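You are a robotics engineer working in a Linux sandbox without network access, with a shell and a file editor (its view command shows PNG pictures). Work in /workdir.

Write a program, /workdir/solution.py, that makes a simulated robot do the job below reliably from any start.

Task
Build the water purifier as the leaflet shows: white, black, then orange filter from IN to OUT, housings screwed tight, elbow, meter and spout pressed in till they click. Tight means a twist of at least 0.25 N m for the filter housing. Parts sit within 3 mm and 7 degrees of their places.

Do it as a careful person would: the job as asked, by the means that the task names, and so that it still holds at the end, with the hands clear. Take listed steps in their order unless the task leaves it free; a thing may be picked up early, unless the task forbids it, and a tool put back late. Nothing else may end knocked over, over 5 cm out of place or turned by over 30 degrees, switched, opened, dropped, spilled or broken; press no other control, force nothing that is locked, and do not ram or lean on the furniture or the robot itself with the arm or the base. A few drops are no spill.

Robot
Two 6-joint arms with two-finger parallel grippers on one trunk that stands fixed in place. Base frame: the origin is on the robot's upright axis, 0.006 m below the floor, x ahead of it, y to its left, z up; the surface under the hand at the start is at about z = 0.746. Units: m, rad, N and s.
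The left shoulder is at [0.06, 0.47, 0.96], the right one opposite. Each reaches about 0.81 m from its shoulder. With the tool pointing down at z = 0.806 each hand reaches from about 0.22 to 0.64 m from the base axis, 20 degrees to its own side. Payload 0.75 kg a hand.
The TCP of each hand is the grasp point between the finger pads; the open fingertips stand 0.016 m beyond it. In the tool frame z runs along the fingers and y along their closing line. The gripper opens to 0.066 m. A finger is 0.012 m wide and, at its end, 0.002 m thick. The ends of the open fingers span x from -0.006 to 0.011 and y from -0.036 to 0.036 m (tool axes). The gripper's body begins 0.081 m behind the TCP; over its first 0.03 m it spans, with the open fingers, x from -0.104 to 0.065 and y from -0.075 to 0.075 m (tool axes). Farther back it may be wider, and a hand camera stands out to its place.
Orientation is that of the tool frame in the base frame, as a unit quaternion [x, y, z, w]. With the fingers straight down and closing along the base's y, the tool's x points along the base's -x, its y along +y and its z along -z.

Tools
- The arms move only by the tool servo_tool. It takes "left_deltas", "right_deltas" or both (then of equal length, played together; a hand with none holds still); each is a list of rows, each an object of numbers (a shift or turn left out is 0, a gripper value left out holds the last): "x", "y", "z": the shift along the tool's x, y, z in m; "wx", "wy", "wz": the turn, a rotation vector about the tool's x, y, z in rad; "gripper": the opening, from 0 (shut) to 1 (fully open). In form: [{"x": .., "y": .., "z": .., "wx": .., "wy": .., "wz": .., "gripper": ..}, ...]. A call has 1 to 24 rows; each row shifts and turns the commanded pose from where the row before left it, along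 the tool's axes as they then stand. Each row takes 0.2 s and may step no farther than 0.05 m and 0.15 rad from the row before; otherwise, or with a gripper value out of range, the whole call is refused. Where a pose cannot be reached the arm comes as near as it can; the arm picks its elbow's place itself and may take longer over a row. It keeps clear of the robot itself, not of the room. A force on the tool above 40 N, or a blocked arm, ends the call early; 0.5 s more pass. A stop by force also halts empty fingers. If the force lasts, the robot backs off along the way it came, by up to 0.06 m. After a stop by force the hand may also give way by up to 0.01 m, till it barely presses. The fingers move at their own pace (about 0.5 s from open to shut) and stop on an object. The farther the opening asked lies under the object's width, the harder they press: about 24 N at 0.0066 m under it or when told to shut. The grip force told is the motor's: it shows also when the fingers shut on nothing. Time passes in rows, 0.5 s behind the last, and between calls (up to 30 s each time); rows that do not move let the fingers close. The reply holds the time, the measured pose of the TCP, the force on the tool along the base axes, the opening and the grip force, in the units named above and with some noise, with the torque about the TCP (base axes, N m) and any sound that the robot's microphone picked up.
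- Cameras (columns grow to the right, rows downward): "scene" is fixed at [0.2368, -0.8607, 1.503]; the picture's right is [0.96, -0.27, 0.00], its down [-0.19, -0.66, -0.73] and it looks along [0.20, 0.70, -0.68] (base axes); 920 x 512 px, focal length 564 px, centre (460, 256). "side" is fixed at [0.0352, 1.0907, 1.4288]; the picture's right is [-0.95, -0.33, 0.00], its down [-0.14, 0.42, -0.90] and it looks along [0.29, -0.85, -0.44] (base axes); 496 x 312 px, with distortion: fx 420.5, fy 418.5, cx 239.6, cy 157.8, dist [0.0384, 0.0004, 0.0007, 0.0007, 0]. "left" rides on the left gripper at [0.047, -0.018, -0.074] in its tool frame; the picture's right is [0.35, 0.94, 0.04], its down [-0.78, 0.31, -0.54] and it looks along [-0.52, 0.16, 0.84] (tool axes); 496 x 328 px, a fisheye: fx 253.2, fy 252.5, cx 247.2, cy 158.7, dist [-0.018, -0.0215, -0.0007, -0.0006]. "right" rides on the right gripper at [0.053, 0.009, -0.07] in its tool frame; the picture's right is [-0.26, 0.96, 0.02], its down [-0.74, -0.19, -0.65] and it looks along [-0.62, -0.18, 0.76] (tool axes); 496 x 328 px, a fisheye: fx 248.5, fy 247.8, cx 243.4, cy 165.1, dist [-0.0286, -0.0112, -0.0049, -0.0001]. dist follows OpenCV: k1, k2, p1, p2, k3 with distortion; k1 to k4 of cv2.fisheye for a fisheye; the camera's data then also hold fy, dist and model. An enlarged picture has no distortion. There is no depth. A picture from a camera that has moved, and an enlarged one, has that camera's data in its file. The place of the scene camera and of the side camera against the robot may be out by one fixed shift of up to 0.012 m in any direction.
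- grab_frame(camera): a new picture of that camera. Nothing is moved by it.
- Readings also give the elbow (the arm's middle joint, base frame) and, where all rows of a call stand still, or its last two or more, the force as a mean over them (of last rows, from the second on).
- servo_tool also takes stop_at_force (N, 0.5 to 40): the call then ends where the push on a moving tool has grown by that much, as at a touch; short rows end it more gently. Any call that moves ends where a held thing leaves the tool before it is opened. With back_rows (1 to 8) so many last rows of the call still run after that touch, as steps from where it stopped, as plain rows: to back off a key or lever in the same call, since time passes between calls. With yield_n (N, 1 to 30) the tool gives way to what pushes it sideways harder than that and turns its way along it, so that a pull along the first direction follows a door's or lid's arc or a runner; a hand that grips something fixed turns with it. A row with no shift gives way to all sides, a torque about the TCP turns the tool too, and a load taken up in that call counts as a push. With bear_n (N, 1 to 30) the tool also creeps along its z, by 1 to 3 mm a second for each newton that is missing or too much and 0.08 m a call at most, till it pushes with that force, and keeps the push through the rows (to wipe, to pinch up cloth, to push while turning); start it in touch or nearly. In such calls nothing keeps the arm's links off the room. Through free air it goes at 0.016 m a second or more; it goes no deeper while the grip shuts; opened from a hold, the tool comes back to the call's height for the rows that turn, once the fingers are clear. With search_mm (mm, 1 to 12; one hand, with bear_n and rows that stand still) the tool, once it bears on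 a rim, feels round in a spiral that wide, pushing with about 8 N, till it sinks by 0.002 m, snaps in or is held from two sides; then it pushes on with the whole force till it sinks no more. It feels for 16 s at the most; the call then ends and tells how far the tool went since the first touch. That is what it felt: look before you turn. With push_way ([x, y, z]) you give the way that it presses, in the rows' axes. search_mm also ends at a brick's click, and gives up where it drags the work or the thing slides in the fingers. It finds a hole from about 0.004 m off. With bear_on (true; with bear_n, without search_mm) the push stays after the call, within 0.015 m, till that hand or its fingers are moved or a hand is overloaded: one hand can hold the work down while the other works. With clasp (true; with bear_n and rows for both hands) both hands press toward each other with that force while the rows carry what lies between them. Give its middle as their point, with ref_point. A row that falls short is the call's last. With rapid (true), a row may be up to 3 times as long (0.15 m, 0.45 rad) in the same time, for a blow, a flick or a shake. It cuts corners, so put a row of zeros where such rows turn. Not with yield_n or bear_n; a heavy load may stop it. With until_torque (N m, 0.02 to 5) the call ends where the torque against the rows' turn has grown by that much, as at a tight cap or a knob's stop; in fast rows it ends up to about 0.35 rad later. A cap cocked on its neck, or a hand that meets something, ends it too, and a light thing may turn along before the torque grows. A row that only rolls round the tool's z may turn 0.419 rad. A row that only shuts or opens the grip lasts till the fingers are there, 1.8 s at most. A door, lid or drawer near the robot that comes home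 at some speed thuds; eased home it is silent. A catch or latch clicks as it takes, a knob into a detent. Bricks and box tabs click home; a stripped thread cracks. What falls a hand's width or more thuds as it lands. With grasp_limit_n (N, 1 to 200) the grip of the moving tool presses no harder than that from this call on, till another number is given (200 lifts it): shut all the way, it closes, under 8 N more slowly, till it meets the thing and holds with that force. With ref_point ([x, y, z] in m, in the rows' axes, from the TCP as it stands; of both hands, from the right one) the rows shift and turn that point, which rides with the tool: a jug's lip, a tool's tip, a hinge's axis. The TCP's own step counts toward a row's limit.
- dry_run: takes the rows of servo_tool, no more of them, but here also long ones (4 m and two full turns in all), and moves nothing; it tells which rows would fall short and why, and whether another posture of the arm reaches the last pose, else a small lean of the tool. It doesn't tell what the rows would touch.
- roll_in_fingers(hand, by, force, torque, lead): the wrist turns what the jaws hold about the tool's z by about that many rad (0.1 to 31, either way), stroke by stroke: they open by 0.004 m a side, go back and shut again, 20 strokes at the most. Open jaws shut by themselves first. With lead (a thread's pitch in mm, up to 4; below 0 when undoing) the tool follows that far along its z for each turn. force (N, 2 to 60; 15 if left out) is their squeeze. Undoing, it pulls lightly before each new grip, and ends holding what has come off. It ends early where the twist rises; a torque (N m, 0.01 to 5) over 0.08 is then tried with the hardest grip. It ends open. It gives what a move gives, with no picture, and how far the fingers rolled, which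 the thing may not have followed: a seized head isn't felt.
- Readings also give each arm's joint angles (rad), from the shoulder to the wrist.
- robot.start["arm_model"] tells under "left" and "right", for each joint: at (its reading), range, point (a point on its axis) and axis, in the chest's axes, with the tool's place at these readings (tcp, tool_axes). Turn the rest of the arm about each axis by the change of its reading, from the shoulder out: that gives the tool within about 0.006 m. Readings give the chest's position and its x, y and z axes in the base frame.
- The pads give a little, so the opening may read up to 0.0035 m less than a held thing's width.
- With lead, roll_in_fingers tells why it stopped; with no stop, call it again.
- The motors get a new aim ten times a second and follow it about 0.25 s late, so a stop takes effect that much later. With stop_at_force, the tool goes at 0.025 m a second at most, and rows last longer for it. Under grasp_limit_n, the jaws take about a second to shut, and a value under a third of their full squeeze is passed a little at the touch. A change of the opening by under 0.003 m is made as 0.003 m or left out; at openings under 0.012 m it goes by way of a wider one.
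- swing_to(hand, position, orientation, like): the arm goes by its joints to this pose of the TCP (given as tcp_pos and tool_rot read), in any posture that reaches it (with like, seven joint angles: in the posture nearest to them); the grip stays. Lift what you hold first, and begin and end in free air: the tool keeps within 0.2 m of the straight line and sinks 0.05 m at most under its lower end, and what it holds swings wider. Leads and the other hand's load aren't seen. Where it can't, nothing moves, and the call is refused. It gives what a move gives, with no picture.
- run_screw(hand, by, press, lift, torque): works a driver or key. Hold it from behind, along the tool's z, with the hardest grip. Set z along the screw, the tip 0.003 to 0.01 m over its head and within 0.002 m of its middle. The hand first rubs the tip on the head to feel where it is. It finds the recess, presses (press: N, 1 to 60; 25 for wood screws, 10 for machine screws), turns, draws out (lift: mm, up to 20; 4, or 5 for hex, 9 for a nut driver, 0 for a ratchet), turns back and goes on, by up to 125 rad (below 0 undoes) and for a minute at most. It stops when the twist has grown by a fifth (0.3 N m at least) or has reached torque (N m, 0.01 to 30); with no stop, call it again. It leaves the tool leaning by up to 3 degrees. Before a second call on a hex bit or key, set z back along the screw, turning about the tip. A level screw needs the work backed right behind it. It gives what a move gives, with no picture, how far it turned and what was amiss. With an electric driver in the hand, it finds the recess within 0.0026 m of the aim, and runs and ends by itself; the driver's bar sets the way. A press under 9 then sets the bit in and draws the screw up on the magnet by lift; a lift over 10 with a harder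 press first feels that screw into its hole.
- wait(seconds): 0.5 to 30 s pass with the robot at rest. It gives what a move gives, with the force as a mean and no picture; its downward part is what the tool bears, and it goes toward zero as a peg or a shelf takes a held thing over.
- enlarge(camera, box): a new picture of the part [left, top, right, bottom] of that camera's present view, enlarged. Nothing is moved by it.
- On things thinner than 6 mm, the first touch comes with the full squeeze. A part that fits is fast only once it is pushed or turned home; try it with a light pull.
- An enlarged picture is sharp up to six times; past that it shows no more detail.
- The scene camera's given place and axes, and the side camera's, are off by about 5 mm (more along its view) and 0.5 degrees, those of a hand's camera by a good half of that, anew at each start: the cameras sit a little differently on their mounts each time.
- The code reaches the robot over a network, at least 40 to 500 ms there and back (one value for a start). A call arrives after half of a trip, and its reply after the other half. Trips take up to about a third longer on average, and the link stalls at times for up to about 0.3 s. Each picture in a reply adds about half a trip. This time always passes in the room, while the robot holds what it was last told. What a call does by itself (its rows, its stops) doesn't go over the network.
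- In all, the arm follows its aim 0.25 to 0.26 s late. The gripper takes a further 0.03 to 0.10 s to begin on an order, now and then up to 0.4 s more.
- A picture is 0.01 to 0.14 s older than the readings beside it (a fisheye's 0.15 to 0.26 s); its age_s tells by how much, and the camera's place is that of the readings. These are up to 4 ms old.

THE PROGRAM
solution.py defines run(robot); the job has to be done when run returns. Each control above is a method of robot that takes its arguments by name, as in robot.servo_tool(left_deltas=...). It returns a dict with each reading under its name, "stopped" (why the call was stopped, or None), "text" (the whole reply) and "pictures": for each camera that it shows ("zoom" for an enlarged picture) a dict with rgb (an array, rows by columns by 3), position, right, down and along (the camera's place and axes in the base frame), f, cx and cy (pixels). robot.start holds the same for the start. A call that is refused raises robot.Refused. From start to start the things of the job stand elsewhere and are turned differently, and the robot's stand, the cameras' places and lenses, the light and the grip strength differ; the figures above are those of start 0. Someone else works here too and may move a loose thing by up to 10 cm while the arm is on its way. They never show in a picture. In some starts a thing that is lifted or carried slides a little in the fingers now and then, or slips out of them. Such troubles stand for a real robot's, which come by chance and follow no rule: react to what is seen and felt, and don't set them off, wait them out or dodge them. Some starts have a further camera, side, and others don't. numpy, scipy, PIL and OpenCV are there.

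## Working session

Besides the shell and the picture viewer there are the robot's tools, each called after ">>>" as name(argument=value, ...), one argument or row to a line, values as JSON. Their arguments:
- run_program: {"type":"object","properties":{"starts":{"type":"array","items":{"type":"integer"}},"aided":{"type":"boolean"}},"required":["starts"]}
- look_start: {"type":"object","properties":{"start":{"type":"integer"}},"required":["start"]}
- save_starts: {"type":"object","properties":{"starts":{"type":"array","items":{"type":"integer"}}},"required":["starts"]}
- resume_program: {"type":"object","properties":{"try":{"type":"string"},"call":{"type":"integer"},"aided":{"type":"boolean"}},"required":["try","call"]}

Start 0 reads:
time: 0.0
left_tcp_pos: [0.3432, 0.0796, 1.0293]
left_tool_rot: [0.003, 1.0, 0.008, -0.005]
left_contact_force: [0.3, -0.2, 0.7]
left_wrist_torque: [-0.03, -0.02, 0.0]
left_opening: 0.066
left_finger_force: 0.0
left_joint angles: [0.942, 0.464, 0.0, 1.014, 0.0, 1.682, 0.937]
left_elbow: [0.1699, 0.3179, 1.2019]
right_tcp_pos: [0.348, -0.231, 1.074]
right_tool_rot: [-0.001, 1.0, -0.005, -0.006]
right_contact_force: [-0.5, 0.1, -0.6]
right_wrist_torque: [-0.01, 0.0, -0.01]
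right_opening: 0.066
right_finger_force: 0.1
right_joint angles: [0.693, 0.063, 0.0, 1.449, 0.0, 1.648, 0.689]
right_elbow: [0.1201, -0.42, 1.2562]
chest position: [-0.0001, 0.0, 0.9599]
chest axes: [[1.0, 0.0, 0.0], [0.0, 1.0, 0.0], [0.0, 0.0, 1.0]]
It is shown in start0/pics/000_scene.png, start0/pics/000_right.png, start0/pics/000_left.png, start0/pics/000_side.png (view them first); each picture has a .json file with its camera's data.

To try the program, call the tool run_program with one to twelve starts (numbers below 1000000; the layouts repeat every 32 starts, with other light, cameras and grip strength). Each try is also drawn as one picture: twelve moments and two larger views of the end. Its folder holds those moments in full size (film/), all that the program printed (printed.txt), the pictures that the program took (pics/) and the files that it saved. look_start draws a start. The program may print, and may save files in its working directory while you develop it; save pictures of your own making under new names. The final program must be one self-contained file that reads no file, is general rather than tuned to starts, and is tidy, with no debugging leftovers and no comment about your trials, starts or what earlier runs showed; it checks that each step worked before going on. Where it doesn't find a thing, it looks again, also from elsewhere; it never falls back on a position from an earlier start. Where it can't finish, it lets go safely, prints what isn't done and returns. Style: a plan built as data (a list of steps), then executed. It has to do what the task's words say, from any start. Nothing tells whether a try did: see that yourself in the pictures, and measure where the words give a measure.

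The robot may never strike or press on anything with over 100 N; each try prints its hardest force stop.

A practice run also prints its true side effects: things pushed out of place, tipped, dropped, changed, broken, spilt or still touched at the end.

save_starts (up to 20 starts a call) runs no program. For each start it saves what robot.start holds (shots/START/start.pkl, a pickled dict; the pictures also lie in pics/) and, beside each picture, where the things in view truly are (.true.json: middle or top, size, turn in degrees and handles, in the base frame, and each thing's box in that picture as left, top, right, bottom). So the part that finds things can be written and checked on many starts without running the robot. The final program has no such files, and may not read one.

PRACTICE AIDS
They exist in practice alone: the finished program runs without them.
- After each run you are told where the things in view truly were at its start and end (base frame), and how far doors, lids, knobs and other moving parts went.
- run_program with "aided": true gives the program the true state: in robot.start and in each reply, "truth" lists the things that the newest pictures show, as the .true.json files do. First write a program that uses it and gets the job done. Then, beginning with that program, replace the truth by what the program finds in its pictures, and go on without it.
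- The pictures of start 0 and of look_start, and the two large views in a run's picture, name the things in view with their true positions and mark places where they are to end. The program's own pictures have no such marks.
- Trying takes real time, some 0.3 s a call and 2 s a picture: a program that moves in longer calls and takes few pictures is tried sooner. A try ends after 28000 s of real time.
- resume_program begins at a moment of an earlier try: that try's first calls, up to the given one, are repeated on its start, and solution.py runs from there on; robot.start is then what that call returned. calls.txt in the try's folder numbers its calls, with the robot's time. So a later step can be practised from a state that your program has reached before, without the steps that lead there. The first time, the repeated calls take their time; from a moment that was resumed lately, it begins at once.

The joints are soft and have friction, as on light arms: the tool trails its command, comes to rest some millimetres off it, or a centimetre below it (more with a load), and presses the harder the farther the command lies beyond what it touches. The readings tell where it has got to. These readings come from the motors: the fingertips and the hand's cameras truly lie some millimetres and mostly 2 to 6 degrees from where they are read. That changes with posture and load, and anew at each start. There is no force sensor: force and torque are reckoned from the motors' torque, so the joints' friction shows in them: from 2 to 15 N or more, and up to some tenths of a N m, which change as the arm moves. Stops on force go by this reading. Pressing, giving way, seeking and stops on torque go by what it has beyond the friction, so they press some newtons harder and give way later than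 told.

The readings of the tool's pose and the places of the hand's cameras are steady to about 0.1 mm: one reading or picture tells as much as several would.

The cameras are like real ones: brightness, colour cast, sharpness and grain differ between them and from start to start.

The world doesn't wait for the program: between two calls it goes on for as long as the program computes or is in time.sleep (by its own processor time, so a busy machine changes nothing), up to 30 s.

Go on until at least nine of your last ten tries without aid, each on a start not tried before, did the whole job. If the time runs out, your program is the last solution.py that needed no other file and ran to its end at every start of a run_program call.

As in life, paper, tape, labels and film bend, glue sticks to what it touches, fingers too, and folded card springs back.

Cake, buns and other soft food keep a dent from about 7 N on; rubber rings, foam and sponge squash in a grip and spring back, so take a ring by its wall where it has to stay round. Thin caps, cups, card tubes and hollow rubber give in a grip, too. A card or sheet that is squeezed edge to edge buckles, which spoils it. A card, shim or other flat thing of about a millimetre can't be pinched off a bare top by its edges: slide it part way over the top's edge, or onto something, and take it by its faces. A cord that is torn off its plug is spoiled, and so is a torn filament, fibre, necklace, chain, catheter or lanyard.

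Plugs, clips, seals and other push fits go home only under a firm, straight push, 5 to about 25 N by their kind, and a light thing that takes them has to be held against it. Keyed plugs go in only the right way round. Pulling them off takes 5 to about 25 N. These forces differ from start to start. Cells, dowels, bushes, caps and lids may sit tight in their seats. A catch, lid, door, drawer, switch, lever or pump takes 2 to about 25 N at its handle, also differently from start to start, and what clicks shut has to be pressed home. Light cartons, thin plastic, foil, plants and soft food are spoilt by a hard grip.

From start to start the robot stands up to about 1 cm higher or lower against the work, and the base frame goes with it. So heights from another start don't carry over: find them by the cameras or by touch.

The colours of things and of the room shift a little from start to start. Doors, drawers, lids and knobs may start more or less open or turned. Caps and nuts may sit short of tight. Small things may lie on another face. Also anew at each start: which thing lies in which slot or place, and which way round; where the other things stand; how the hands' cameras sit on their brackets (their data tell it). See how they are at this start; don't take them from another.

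```bash
cd /workdir; ls -laR . | head -50; for f in start0/pics/*.json; do echo $f; cat $f; echo; done; nproc; free -g; python3 -c "import numpy, scipy, cv2, PIL; print(numpy.__version__, scipy.__version__, cv2.__version__, PIL.__version__)"; pip list 2>/dev/null
```

```text
.:
total 16
drwxr-xr-x  4 agent agent 4096 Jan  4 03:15 .
drwxr-xr-x 22 root  root  4096 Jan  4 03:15 ..
drwxr-xr-x  2 agent agent 4096 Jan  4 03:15 pics
drwxr-xr-x  3 agent agent 4096 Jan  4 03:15 start0

./pics:
total 8
drwxr-xr-x 2 agent agent 4096 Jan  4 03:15 .
drwxr-xr-x 4 agent agent 4096 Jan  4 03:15 ..

./start0:
total 12
drwxr-xr-x 3 agent agent 4096 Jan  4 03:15 .
drwxr-xr-x 4 agent agent 4096 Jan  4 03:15 ..
drwxr-xr-x 2 agent agent 4096 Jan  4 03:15 pics

./start0/pics:
total 1436
drwxr-xr-x 2 agent agent   4096 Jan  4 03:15 .
drwxr-xr-x 3 agent agent   4096 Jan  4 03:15 ..
-rw-r--r-- 1 agent agent    275 Jan  1  1970 000_left.json
-rw-r--r-- 1 agent agent 234653 Jan  1  1970 000_left.png
-rw-r--r-- 1 agent agent    279 Jan  1  1970 000_right.json
-rw-r--r-- 1 agent agent 250970 Jan  1  1970 000_right.png
-rw-r--r-- 1 agent agent    197 Jan  1  1970 000_scene.json
-rw-r--r-- 1 agent agent 705864 Jan  1  1970 000_scene.png
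-rw-r--r-- 1 agent agent    274 Jan  1  1970 000_side.json
-rw-r--r-- 1 agent agent 244245 Jan  1  1970 000_side.png
start0/pics/000_left.json
{"position": [0.2972, 0.0607, 1.104], "right": [-0.3419, 0.9395, -0.0201], "down": [0.7887, 0.2987, 0.5373], "along": [0.5108, 0.1679, -0.8432], "f": 253.2, "cx": 247.2, "cy": 158.7, "fy": 252.5, "dist": [-0.018, -0.0215, -0.0007, -0.0006], "model": "fisheye", "age_s": 0.24}
start0/pics/000_right.json
{"position": [0.2954, -0.2217, 1.1449], "right": [0.2634, 0.9643, -0.0294], "down": [0.7423, -0.1831, 0.6447], "along": [0.6161, -0.1917, -0.764], "f": 248.5, "cx": 243.4, "cy": 165.1, "fy": 247.8, "dist": [-0.0286, -0.0112, -0.0049, -0.0001], "model": "fisheye", "age_s": 0.246}
start0/pics/000_scene.json
{"position": [0.2368, -0.8607, 1.503], "right": [0.962, -0.2732, 0.0], "down": [-0.1868, -0.6578, -0.7296], "along": [0.1993, 0.7019, -0.6838], "f": 563.8, "cx": 460.0, "cy": 256.0, "age_s": 0.028}
start0/pics/000_side.json
{"position": [0.0352, 1.0907, 1.4288], "right": [-0.9454, -0.3258, 0.0], "down": [-0.1446, 0.4196, -0.8961], "along": [0.292, -0.8472, -0.4438], "f": 420.5, "cx": 239.6, "cy": 157.8, "fy": 418.5, "dist": [0.0384, 0.0004, 0.0007, 0.0007, 0], "model": "radial", "age_s": 0.04}
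2
               total        used        free      shared  buff/cache   available
Mem:               3           0           3           0           0           3
Swap:              0           0           0
2.3.5 1.16.1 4.12.0 12.3.0
```

View /workdir/start0/pics/000_scene.png

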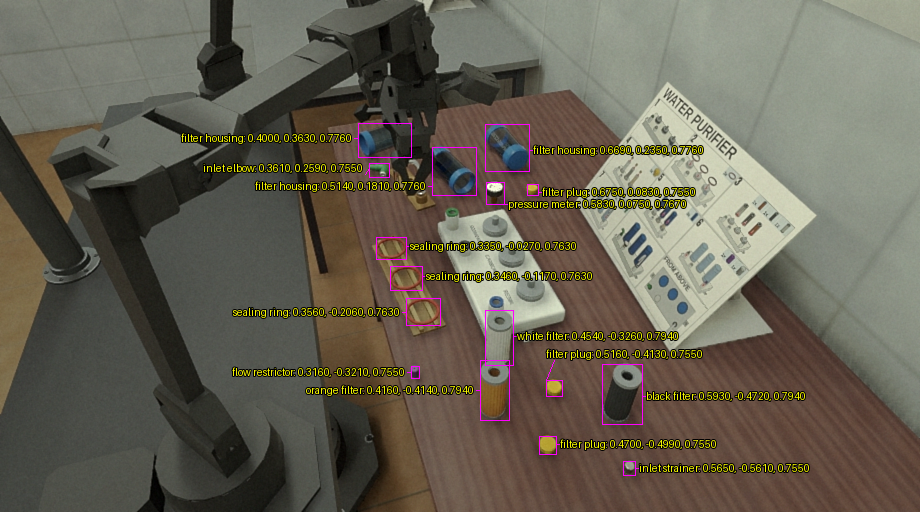

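View /workdir/start0/pics/000_right.png

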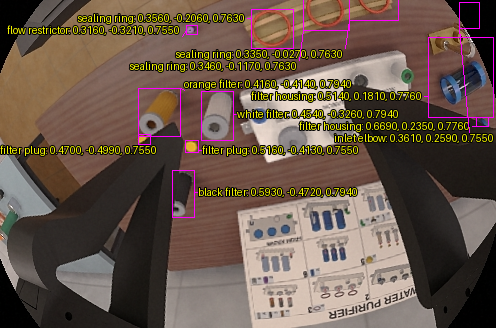

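View /workdir/start0/pics/000_left.png

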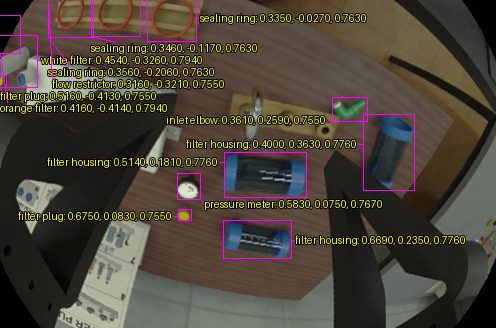

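View /workdir/start0/pics/000_side.png

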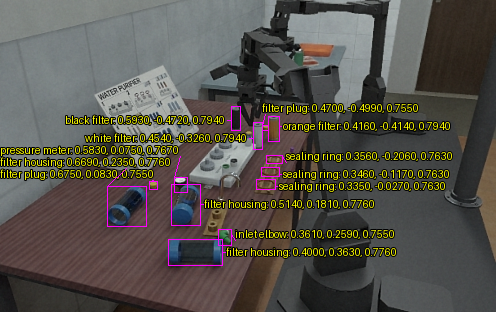

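```bash
cd /workdir; cat > solution.py <<'EOF'
import numpy as np, pickle
from PIL import Image
def run(robot):
    s = robot.start
    for k, v in s.items():
        if k not in ('pictures',):
            print(k, ':', v)
    for k, p in s['pictures'].items():
        print(k, {a: b for a, b in p.items() if a != 'rgb'})
    print([m for m in dir(robot) if not m.startswith('_')])
    boxes = [("scene", [575, 70, 825, 350]), ("scene", [620, 90, 740, 190]), ("scene", [690, 140, 820, 260]), ("scene", [580, 150, 700, 270]), ("scene", [620, 220, 760, 350]),
             ("scene", [420, 190, 580, 345]), ("scene", [350, 110, 550, 220]), ("scene", [360, 225, 460, 340]), ("scene", [400, 300, 660, 490]),
             ("right", [230, 180, 450, 328]), ("right", [230, 50, 430, 170]), ("left", [220, 80, 420, 200]), ("side", [90, 60, 200, 150])]
    for c, b in boxes:
        r = robot.enlarge(camera=c, box=b)
        print(c, b, r['text'], {k: (p['rgb'].shape, {a: b for a, b in p.items() if a != 'rgb'}) for k, p in r['pictures'].items()})
EOF
```

```text
(no output)
```

>>> run_program(
  starts=[0],
  aided=true,
)

```text
start 0: the program ran to its end; ended at 3 s after 13 calls; force stops 0; side effects: none; picture: runs/001_start0/film.png
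truly, at the start (base frame, m): sealing ring middle [0.335, -0.027, 0.763], turned 99.0 degrees; white filter middle [0.454, -0.326, 0.794], turned 52.0 degrees; filter plug middle [0.516, -0.413, 0.755], turned -53.0 degrees; sealing ring middle [0.346, -0.117, 0.763], turned 97.0 degrees; black filter middle [0.593, -0.472, 0.794], turned -7.0 degrees; filter plug middle [0.675, 0.083, 0.755], turned 20.0 degrees; sealing ring middle [0.356, -0.206, 0.763], turned -64.0 degrees; orange filter middle [0.416, -0.414, 0.794], turned 152.0 degrees; filter plug middle [0.47, -0.499, 0.755], turned 16.0 degrees; inlet strainer middle [0.565, -0.561, 0.755], turned -157.0 degrees; flow restrictor middle [0.316, -0.321, 0.755], turned 160.0 degrees; filter housing middle [0.669, 0.235, 0.776], turned 96.0 degrees; filter housing middle [0.4, 0.363, 0.776], turned -162.0 degrees; filter housing middle [0.514, 0.181, 0.776], turned -75.0 degrees; inlet elbow middle [0.361, 0.259, 0.755], turned 60.0 degrees; pressure meter middle [0.583, 0.075, 0.767], turned -111.0 degrees
truly, at the end (base frame, m): sealing ring middle [0.335, -0.027, 0.763], turned 99.0 degrees; white filter middle [0.454, -0.326, 0.794], turned 52.0 degrees; filter plug middle [0.516, -0.413, 0.755], turned -53.0 degrees; sealing ring middle [0.346, -0.117, 0.763], turned 97.0 degrees; black filter middle [0.593, -0.472, 0.794], turned -7.0 degrees; filter plug middle [0.675, 0.083, 0.755], turned 20.0 degrees; sealing ring middle [0.356, -0.206, 0.763], turned -64.0 degrees; orange filter middle [0.416, -0.414, 0.794], turned 152.0 degrees; filter plug middle [0.47, -0.499, 0.755], turned 16.0 degrees; inlet strainer middle [0.565, -0.561, 0.755], turned -157.0 degrees; flow restrictor middle [0.316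, -0.321, 0.755], turned 160.0 degrees; filter housing middle [0.669, 0.235, 0.776], turned 96.0 degrees; filter housing middle [0.4, 0.363, 0.776], turned -162.0 degrees; filter housing middle [0.514, 0.181, 0.776], turned -75.0 degrees; inlet elbow middle [0.361, 0.259, 0.755], turned 60.0 degrees; pressure meter middle [0.583, 0.075, 0.767], turned -111.0 degrees
.    ]), 'down': array([-0.1868, -0.6578, -0.7296]), 'along': array([ 0.1993,  0.7019, -0.6838]), 'f': 1862.4, 'cx': 327.9, 'cy': 218.0, 'age_s': 0.023})}
scene [350, 110, 550, 220] 4.60 times; it has an f, cx and cy of its own {'zoom': ((512, 920, 3), {'position': array([ 0.2368, -0.8607,  1.503 ]), 'right': array([ 0.962 , -0.2732,  0.    ]), 'down': array([-0.1868, -0.6578, -0.7296]), 'along': array([ 0.1993,  0.7019, -0.6838]), 'f': 2593.5, 'cx': 506.0, 'cy': 674.6, 'age_s': 0.052})}
scene [360, 225, 460, 340] 4.45 times; it has an f, cx and cy of its own {'zoom': ((512, 920, 3), {'position': array([ 0.2368, -0.8607,  1.503 ]), 'right': array([ 0.962 , -0.2732,  0.    ]), 'down': array([-0.1868, -0.6578, -0.7296]), 'along': array([ 0.1993,  0.7019, -0.6838]), 'f': 2510.2, 'cx': 682.6, 'cy': 138.0, 'age_s': 0.049})}
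scene [400, 300, 660, 490] 2.69 times; it has an f, cx and cy of its own {'zoom': ((512, 920, 3), {'position': array([ 0.2368, -0.8607,  1.503 ]), 'right': array([ 0.962 , -0.2732,  0.    ]), 'down': array([-0.1868, -0.6578, -0.7296]), 'along': array([ 0.1993,  0.7019, -0.6838]), 'f': 1519.3, 'cx': 271.4, 'cy': -118.6, 'age_s': 0.045})}
right [230, 180, 450, 328] 0.90 times; it has an f, cx and cy of its own {'zoom': ((496, 496, 3), {'position': array([ 0.2953, -0.2216,  1.1449]), 'right': array([ 0.2634,  0.9643, -0.0291]), 'down': array([ 0.7425, -0.1833,  0.6444]), 'along': array([ 0.6159, -0.1914, -0.7642]), 'f': 224.5, 'cx': 14.4, 'cy': 14.4, 'age_s': 0.226})}
right [230, 50, 430, 170] 1.72 times; it has an f, cx and cy of its own {'zoom': ((496, 496, 3), {'position': array([ 0.2953, -0.2216,  1.1449]), 'right': array([ 0.2634,  0.9643, -0.0291]), 'down': array([ 0.7425, -0.1833,  0.6444]), 'along': array([ 0.6159, -0.1914, -0.7642]), 'f': 426.4, 'cx': 24.7, 'cy': 388.1, 'age_s': 0.245})}
left [220, 80, 420, 200] 1.99 times; it has an f, cx and cy of its own {'zoom': ((496, 496, 3), {'position': array([0.2972, 0.0605, 1.1036]), 'right': array([-0.3419,  0.9395, -0.0214]), 'down': array([0.7888, 0.2993, 0.5368]), 'along': array([ 0.5108,  0.1667, -0.8434]), 'f': 504.3, 'cx': 56.1, 'cy': 297.4, 'age_s': 0.226})}
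side [90, 60, 200, 150] 3.45 times; it has an f, cx and cy of its own {'zoom': ((312, 496, 3), {'position': array([0.0352, 1.0907, 1.4288]), 'right': array([-0.9454, -0.3258,  0.    ]), 'down': array([-0.1446,  0.4196, -0.8961]), 'along': array([ 0.292 , -0.8472, -0.4438]), 'f': 1452.2, 'cx': 573.5, 'cy': 338.7, 'age_s': 0.032})}
```

>>> save_starts(
  starts=[0,1,2,3,4,5,6,7,8,9,10,11,12,13,14,15],
)

```text
shots/0: start.pkl, pics/000_scene.true.json, pics/000_right.true.json, pics/000_left.true.json, pics/000_side.true.json
shots/1: start.pkl, pics/000_scene.true.json, pics/000_right.true.json, pics/000_left.true.json, pics/000_side.true.json
shots/2: start.pkl, pics/000_scene.true.json, pics/000_right.true.json, pics/000_left.true.json, pics/000_side.true.json
shots/3: start.pkl, pics/000_scene.true.json, pics/000_right.true.json, pics/000_left.true.json, pics/000_side.true.json
shots/4: start.pkl, pics/000_scene.true.json, pics/000_right.true.json, pics/000_left.true.json, pics/000_side.true.json
shots/5: start.pkl, pics/000_scene.true.json, pics/000_right.true.json, pics/000_left.true.json, pics/000_side.true.json
shots/6: start.pkl, pics/000_scene.true.json, pics/000_right.true.json, pics/000_left.true.json, pics/000_side.true.json
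shots/7: start.pkl, pics/000_scene.true.json, pics/000_right.true.json, pics/000_left.true.json, pics/000_side.true.json
shots/8: start.pkl, pics/000_scene.true.json, pics/000_right.true.json, pics/000_left.true.json, pics/000_side.true.json
shots/9: start.pkl, pics/000_scene.true.json, pics/000_right.true.json, pics/000_left.true.json, pics/000_side.true.json
shots/10: start.pkl, pics/000_scene.true.json, pics/000_right.true.json, pics/000_left.true.json, pics/000_side.true.json
shots/11: start.pkl, pics/000_scene.true.json, pics/000_right.true.json, pics/000_left.true.json, pics/000_side.true.json
shots/12: start.pkl, pics/000_scene.true.json, pics/000_right.true.json, pics/000_left.true.json, pics/000_side.true.json
shots/13: start.pkl, pics/000_scene.true.json, pics/000_right.true.json, pics/000_left.true.json, pics/000_side.true.json
shots/14: start.pkl, pics/000_scene.true.json, pics/000_right.true.json, pics/000_left.true.json, pics/000_side.true.json
shots/15: start.pkl, pics/000_scene.true.json, pics/000_right.true.json, pics/000_left.true.json, pics/000_side.true.json
```

```bash
cd /workdir; ls -R runs/001_start0 | head -70; head -c 9000 runs/001_start0/printed.txt; echo; cat shots/0/pics/000_scene.true.json
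```

```text
runs/001_start0:
calls.txt
film
film.png
pics
printed.txt
solution.py

runs/001_start0/film:
00_0s.png
01_0s.png
02_0s.png
03_0s.png
04_0s.png
05_0s.png
06_3s.png
07_3s.png
08_3s.png
09_3s.png
10_3s.png
11_3s.png

runs/001_start0/pics:
000_left.json
000_left.png
000_right.json
000_right.png
000_scene.json
000_scene.png
000_side.json
000_side.png
001_zoom.json
001_zoom.png
002_zoom.json
002_zoom.png
003_zoom.json
003_zoom.png
004_zoom.json
004_zoom.png
005_zoom.json
005_zoom.png
006_zoom.json
006_zoom.png
007_zoom.json
007_zoom.png
008_zoom.json
008_zoom.png
009_zoom.json
009_zoom.png
010_zoom.json
010_zoom.png
011_zoom.json
011_zoom.png
012_zoom.json
012_zoom.png
013_zoom.json
013_zoom.png
stopped : None
text : time: 0.0
left_tcp_pos: [0.3432, 0.0796, 1.0293]
left_tool_rot: [0.003, 1.0, 0.008, -0.005]
left_contact_force: [0.3, -0.2, 0.7]
left_wrist_torque: [-0.03, -0.02, 0.0]
left_opening: 0.066
left_finger_force: 0.0
left_joint angles: [0.942, 0.464, 0.0, 1.014, 0.0, 1.682, 0.937]
left_elbow: [0.1699, 0.3179, 1.2019]
right_tcp_pos: [0.348, -0.231, 1.074]
right_tool_rot: [-0.001, 1.0, -0.005, -0.006]
right_contact_force: [-0.5, 0.1, -0.6]
right_wrist_torque: [-0.01, 0.0, -0.01]
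right_opening: 0.066
right_finger_force: 0.1
right_joint angles: [0.693, 0.063, 0.0, 1.449, 0.0, 1.648, 0.689]
right_elbow: [0.1201, -0.42, 1.2562]
chest position: [-0.0001, 0.0, 0.9599]
chest axes: [[1.0, 0.0, 0.0], [0.0, 1.0, 0.0], [0.0, 0.0, 1.0]]
time : 0.0
left_tcp_pos : [0.3432, 0.0796, 1.0293]
left_tool_rot : [0.003, 1.0, 0.008, -0.005]
left_contact_force : [0.3, -0.2, 0.7]
left_wrist_torque : [-0.03, -0.02, 0.0]
left_opening : 0.066
left_finger_force : 0.0
left_joint angles : [0.942, 0.464, 0.0, 1.014, 0.0, 1.682, 0.937]
left_elbow : [0.1699, 0.3179, 1.2019]
right_tcp_pos : [0.348, -0.231, 1.074]
right_tool_rot : [-0.001, 1.0, -0.005, -0.006]
right_contact_force : [-0.5, 0.1, -0.6]
right_wrist_torque : [-0.01, 0.0, -0.01]
right_opening : 0.066
right_finger_force : 0.1
right_joint angles : [0.693, 0.063, 0.0, 1.449, 0.0, 1.648, 0.689]
right_elbow : [0.1201, -0.42, 1.2562]
chest position : [-0.0001, 0.0, 0.9599]
chest axes : [[1.0, 0.0, 0.0], [0.0, 1.0, 0.0], [0.0, 0.0, 1.0]]
truth : [{'name': 'sealing ring', 'centre': [0.335, -0.027, 0.763], 'size': [0.059, 0.059, 0.005], 'yaw': 99.0, 'tilt': 0, 'foot_top_z': [0.76, 0.765]}, {'name': 'white filter', 'centre': [0.454, -0.326, 0.794], 'size': [0.039, 0.039, 0.095], 'yaw': 52.0, 'tilt': 0, 'foot_top_z': [0.746, 0.841]}, {'name': 'filter plug', 'centre': [0.516, -0.413, 0.755], 'size': [0.024, 0.024, 0.017], 'yaw': -53.0, 'tilt': 0, 'foot_top_z': [0.746, 0.763]}, {'name': 'sealing ring', 'centre': [0.346, -0.117, 0.763], 'size': [0.059, 0.059, 0.005], 'yaw': 97.0, 'tilt': 0, 'foot_top_z': [0.76, 0.765]}, {'name': 'black filter', 'centre': [0.593, -0.472, 0.794], 'size': [0.039, 0.039, 0.095], 'yaw': -7.0, 'tilt': 0, 'foot_top_z': [0.746, 0.841]}, {'name': 'filter plug', 'centre': [0.675, 0.083, 0.755], 'size': [0.024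, 0.024, 0.017], 'yaw': 20.0, 'tilt': 0, 'foot_top_z': [0.746, 0.763]}, {'name': 'sealing ring', 'centre': [0.356, -0.206, 0.763], 'size': [0.059, 0.059, 0.005], 'yaw': -64.0, 'tilt': 0, 'foot_top_z': [0.76, 0.765]}, {'name': 'orange filter', 'centre': [0.416, -0.414, 0.794], 'size': [0.039, 0.039, 0.095], 'yaw': 152.0, 'tilt': 0, 'foot_top_z': [0.746, 0.841]}, {'name': 'filter plug', 'centre': [0.47, -0.499, 0.755], 'size': [0.024, 0.024, 0.017], 'yaw': 16.0, 'tilt': 0, 'foot_top_z': [0.746, 0.763]}, {'name': 'inlet strainer', 'centre': [0.565, -0.561, 0.755], 'size': [0.012, 0.012, 0.018], 'yaw': -157.0, 'tilt': 0, 'foot_top_z': [0.746, 0.764]}, {'name': 'flow restrictor', 'centre': [0.316, -0.321, 0.755], 'size': [0.012, 0.012, 0.018], 'yaw': 160.0, 'tilt': 0, 'foot_top_z': [0.746, 0.764]}, {'name': 'filter housing', 'centre': [0.669, 0.235, 0.776], 'size': [0.059, 0.059, 0.123], 'yaw': 96.0, 'tilt': 90, 'foot_top_z': [0.746, 0.805]}, {'name': 'filter housing', 'centre': [0.4, 0.363, 0.776], 'size': [0.059, 0.059, 0.123], 'yaw': -162.0, 'tilt': 90, 'foot_top_z': [0.746, 0.805]}, {'name': 'filter housing', 'centre': [0.514, 0.181, 0.776], 'size': [0.059, 0.059, 0.123], 'yaw': -75.0, 'tilt': 90, 'foot_top_z': [0.746, 0.805]}, {'name': 'inlet elbow', 'centre': [0.361, 0.259, 0.755], 'size': [0.034, 0.019, 0.053], 'yaw': 60.0, 'tilt': 84, 'foot_top_z': [0.74, 0.77]}, {'name': 'pressure meter', 'centre': [0.583, 0.075, 0.767], 'size': [0.038, 0.038, 0.042], 'yaw': -111.0, 'tilt': 0, 'foot_top_z': [0.746, 0.788]}]
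arm_model : {'left': {'at': [0.94335, 0.46426, 0.00017, 1.01473, 0.0, 1.68232, 0.93759], 'range': [[-3.05433, 3.05433], [-1.81514, 1.22173], [0.0, 0.0], [0.03491, 3.10669], [-3.05433, 3.05433], [-1.8326, 2.19911], [-3.05433, 3.05433]], 'point': [[0.06, 0.47, -0.0481], [0.06, 0.47, 0.0], [0.06, 0.47, 0.0], [0.1701, 0.3181, 0.2416], [0.287, 0.1569, 0.2599], [0.3455, 0.0763, 0.2691], [0.3443, 0.078, 0.1644]], 'axis': [[0.0, 0.0, -1.0], [0.8095, 0.5871, 0.0], [0.0, 0.0, 0.0], [0.8095, 0.5871, 0.0], [-0.5846, 0.8061, -0.0917], [0.8095, 0.5871, 0.0], [0.0116, -0.0159, 0.9998]], 'slides': [False, False, False, False, False, False, False], 'tcp': [0.3433, 0.0795, 0.0694], 'tool_axes': [[-0.9999, 0.0048, 0.0109], [0.005, 0.9999, 0.0159], [-0.0108, 0.0159, -0.9998]]}, 'right': {'at': [0.69307, 0.06196, 0.0, 1.44897, -0.00017, 1.64742, 0.68993], 'range': [[-3.05433, 3.05433], [-1.81514, 1.22173], [0.0, 0.0], [0.03491, 3.10669], [-3.05433, 3.05433], [-1.8326, 2.19911], [-3.05433, 3.05433]], 'point': [[0.06, -0.47, -0.048], [0.06, -0.47, 0.0], [0.06, -0.47, 0.0], [0.12, -0.4202, 0.2957], [0.2736, -0.2926, 0.3077], [0.3504, -0.2288, 0.3137], [0.3491, -0.23, 0.2089]], 'axis': [[0.0, 0.0, 1.0], [-0.6389, 0.7693, 0.0], [0.0, 0.0, 0.0], [-0.6389, 0.7693, 0.0], [0.7679, 0.6377, 0.0598], [-0.6389, 0.7693, -0.0002], [-0.0128, -0.011, -0.9999]], 'slides': [False, False, False, False, False, False, False], 'tcp': [0.3479, -0.231, 0.114], 'tool_axes': [[-0.9999, -0.0023, 0.0121], [-0.0024, 0.9999, -0.0109], [-0.012, -0.011, -0.9999]]}}
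scene {'position': array([ 0.2368, -0.8607,  1.503 ]), 'right': array([ 0.962 , -0.2732,  0.    ]), 'down': array([-0.1868, -0.6578, -0.7296]), 'along': array([ 0.1993,  0.7019, -0.6838]), 'f': 563.8, 'cx': 460.0, 'cy': 256.0, 'age_s': 0.028}
right {'position': array([ 0.2954, -0.2217,  1.1449]), 'right': array([ 0.2634,  0.9643, -0.0294]), 'down': array([ 0.7423, -0.1831,  0.6447]), 'along': array([ 0.6161, -0.1917, -0.764 ]), 'f': 248.5, 'cx': 243.4, 'cy': 165.1, 'fy': 247.8, 'dist': array([-0.0286, -0.0112, -0.0049, -0.0001]), 'model': 'fisheye', 'age_s': 0.246}
left {'position': array([0.2972, 0.0607, 1.104 ]), 'right': array([-0.3419,  0.9395, -0.0201]), 'down': array([0.7887, 0.2987, 0.5373]), 'along': array([ 0.5108,  0.1679, -0.8432]), 'f': 253.2, 'cx': 247.2, 'cy': 158.7, 'fy': 252.5, 'dist': array([-0.018 , -0.0215, -0.0007, -0.0006]), 'model': 'fisheye', 'age_s': 0.24}
side {'position': array([0.0352, 1.0907, 1.4288]), 'right': array([-0.9454, -0.3258,  0.    ]), 'down': array([-0.1446,  0.4196, -0.8961]), 'along': array([ 0.292 , -0.8472, -0.4438]), 'f': 420.5, 'cx': 239.6, 'cy': 157.8, 'fy': 418.5, 'dist': array([0.0384, 0.0004, 0.0007, 0.0007, 0.    ]), 'model': 'radial', 'age_s': 0.04}
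['Refused', 'start']
scene [575, 70, 825, 350] 1.83 times; it has an f, cx and cy of its own {'zoom': ((512, 920, 3), {'position': array([ 0.2368, -0.8607,  1.503 ]), 'right': array([ 0.962 , -0.2732,  0.    ]), 'down': array([-0.1868, -0.6578, -0.7296]), 'along': array([ 0.1993,  0.7019, -0.6838]), 'f': 1031.0, 'cx': 78.9, 'cy': 340.1, 'age_s': 0.038})}
scene [620, 90, 740, 190] 5.12 times; it has an f, cx and cy of its own {'zoom': ((512, 920, 3), {'position': array([ 0.2368, -0.8607,  1.503 ]), 'right': array([ 0.962 , -0.2732,  0.    ]), 'down': array([-0.1868, -0.6578, -0.7296]), 'along': array([ 0.1993,  0.7019, -0.6838]), 'f': 2886.7, 'cx': -666.4, 'cy': 849.9, 'age_s': 0.024})}
scene [690, 140, 820, 260] 4.27 times; it has an f, cx and cy of its own {'zoom': ((512, 920, 3), {'position': array([ 0.2368, -0.8607,  1.503 ]), 'right': array([ 0.962 , -0.2732,  0.    ]), 'down': array([-0.1868, -0.6578, -0.7296]), 'along': array([ 0.1993,  0.7019, -0.6838]), 'f': 2405.6, 'cx': -798.7, 'cy': 494.9, 'age_s': 0.044})}
scene [580, 150, 700, 270] 4.27 times; it has an f, cx and cy of its own {'zoom': ((512, 920, 3), {'position': array([ 0.2368, -0.8607,  1.503 ]), 'right': array([ 0.962 , -0.2732,  0.    ]), 'down': array([-0.1868, -0.6578, -0.7296]), 'along': array([ 0.1993,  0.7019, -0.6838]), 'f': 2405.6, 'cx': -308.0, 'cy': 452.3, 'age_s': 0.04})}
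scene [620, 220, 760, 350] 3.94 times; it has an f, cx and cy of its own {'zoom': ((512, 920, 3), {'position': array([ 0.2368, -0.8607,  1.503 ]), 'right': array([ 0.962 , -0.2732,  0.    ]), 'down': array([-0.1868, -0.6578, -0.7296]), 'along': array([ 0.1993,  0.7019, -0.6838]), 'f': 2220.5, 'cx': -445.8, 'cy': 141.8, 'age_s': 0.026})}
scene [420, 190, 580, 345] 3.30 times; it has an f, cx and cy of its own {'zoom': ((512, 920, 3), {'position': array([ 0.2368, -0.8607,  1.503 ]), 'right': array([ 0.962 , -0.2732,  0.    ]), 'down': array([-0.1868, -0.6578, -0.7296]), 'along': array([ 0.1993,  0.7019, -0.6838]), 'f': 1862.4, 'cx': 327.9, 'cy': 218.0, 'age_s': 0.023})}
scene [350, 110, 550, 220] 4.60 times; it has an f, cx and cy of its own {'zoom': ((512, 920, 3), {'position': array([ 0.2368, -0.8607,  1.503 ]), 'right': array([ 0.962 , -0.2732,  0.    ]), 'down': array([-0.1868, -0.6578, -0.7296]), 'along': array([ 0.1993,  0.7019, -0.6838]), 'f': 2593.5, 'cx': 506.0, 'cy': 674.6, 'age_s': 0.052})}
scene [360, 225, 460
{"time_s": 0.0, "things": [{"name": "sealing ring", "centre": [0.335, -0.027, 0.763], "size": [0.059, 0.059, 0.005], "yaw": 99.0, "tilt": 0, "foot_top_z": [0.76, 0.765], "box": [376, 237, 406, 259]}, {"name": "white filter", "centre": [0.454, -0.326, 0.794], "size": [0.039, 0.039, 0.095], "yaw": 52.0, "tilt": 0, "foot_top_z": [0.746, 0.841], "box": [485, 310, 513, 365]}, {"name": "filter plug", "centre": [0.516, -0.413, 0.755], "size": [0.024, 0.024, 0.017], "yaw": -53.0, "tilt": 0, "foot_top_z": [0.746, 0.763], "box": [546, 380, 562, 396]}, {"name": "sealing ring", "centre": [0.346, -0.117, 0.763], "size": [0.059, 0.059, 0.005], "yaw": 97.0, "tilt": 0, "foot_top_z": [0.76, 0.765], "box": [390, 266, 422, 290]}, {"name": "black filter", "centre": [0.593, -0.472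, 0.794], "size": [0.039, 0.039, 0.095], "yaw": -7.0, "tilt": 0, "foot_top_z": [0.746, 0.841], "box": [602, 364, 642, 424]}, {"name": "filter plug", "centre": [0.675, 0.083, 0.755], "size": [0.024, 0.024, 0.017], "yaw": 20.0, "tilt": 0, "foot_top_z": [0.746, 0.763], "box": [527, 184, 538, 195]}, {"name": "sealing ring", "centre": [0.356, -0.206, 0.763], "size": [0.059, 0.059, 0.005], "yaw": -64.0, "tilt": 0, "foot_top_z": [0.76, 0.765], "box": [406, 298, 440, 325]}, {"name": "orange filter", "centre": [0.416, -0.414, 0.794], "size": [0.039, 0.039, 0.095], "yaw": 152.0, "tilt": 0, "foot_top_z": [0.746, 0.841], "box": [480, 360, 509, 420]}, {"name": "filter plug", "centre": [0.47, -0.499, 0.755], "size": [0.024, 0.024, 0.017], "yaw": 16.0, "tilt": 0, "foot_top_z": [0.746, 0.763], "box": [539, 436, 556, 454]}, {"name": "inlet strainer", "centre": [0.565, -0.561, 0.755], "size": [0.012, 0.012, 0.018], "yaw": -157.0, "tilt": 0, "foot_top_z": [0.746, 0.764], "box": [623, 461, 635, 475]}, {"name": "flow restrictor", "centre": [0.316, -0.321, 0.755], "size": [0.012, 0.012, 0.018], "yaw": 160.0, "tilt": 0, "foot_top_z": [0.746, 0.764], "box": [411, 366, 419, 378]}, {"name": "filter housing", "centre": [0.669, 0.235, 0.776], "size": [0.059, 0.059, 0.123], "yaw": 96.0, "tilt": 90, "foot_top_z": [0.746, 0.805], "box": [485, 124, 529, 171]}, {"name": "filter housing", "centre": [0.4, 0.363, 0.776], "size": [0.059, 0.059, 0.123], "yaw": -162.0, "tilt": 90, "foot_top_z": [0.746, 0.805], "box": [358, 123, 411, 157]}, {"name": "filter housing", "centre": [0.514, 0.181, 0.776], "size": [0.059, 0.059, 0.123], "yaw": -75.0, "tilt": 90, "foot_top_z": [0.746, 0.805], "box": [432, 147, 476, 195]}, {"name": "inlet elbow", "centre": [0.361, 0.259, 0.755], "size": [0.034, 0.019, 0.053], "yaw": 60.0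, "tilt": 84, "foot_top_z": [0.74, 0.77], "box": [369, 163, 389, 177]}, {"name": "pressure meter", "centre": [0.583, 0.075, 0.767], "size": [0.038, 0.038, 0.042], "yaw": -111.0, "tilt": 0, "foot_top_z": [0.746, 0.788], "box": [486, 182, 504, 204]}]}
```

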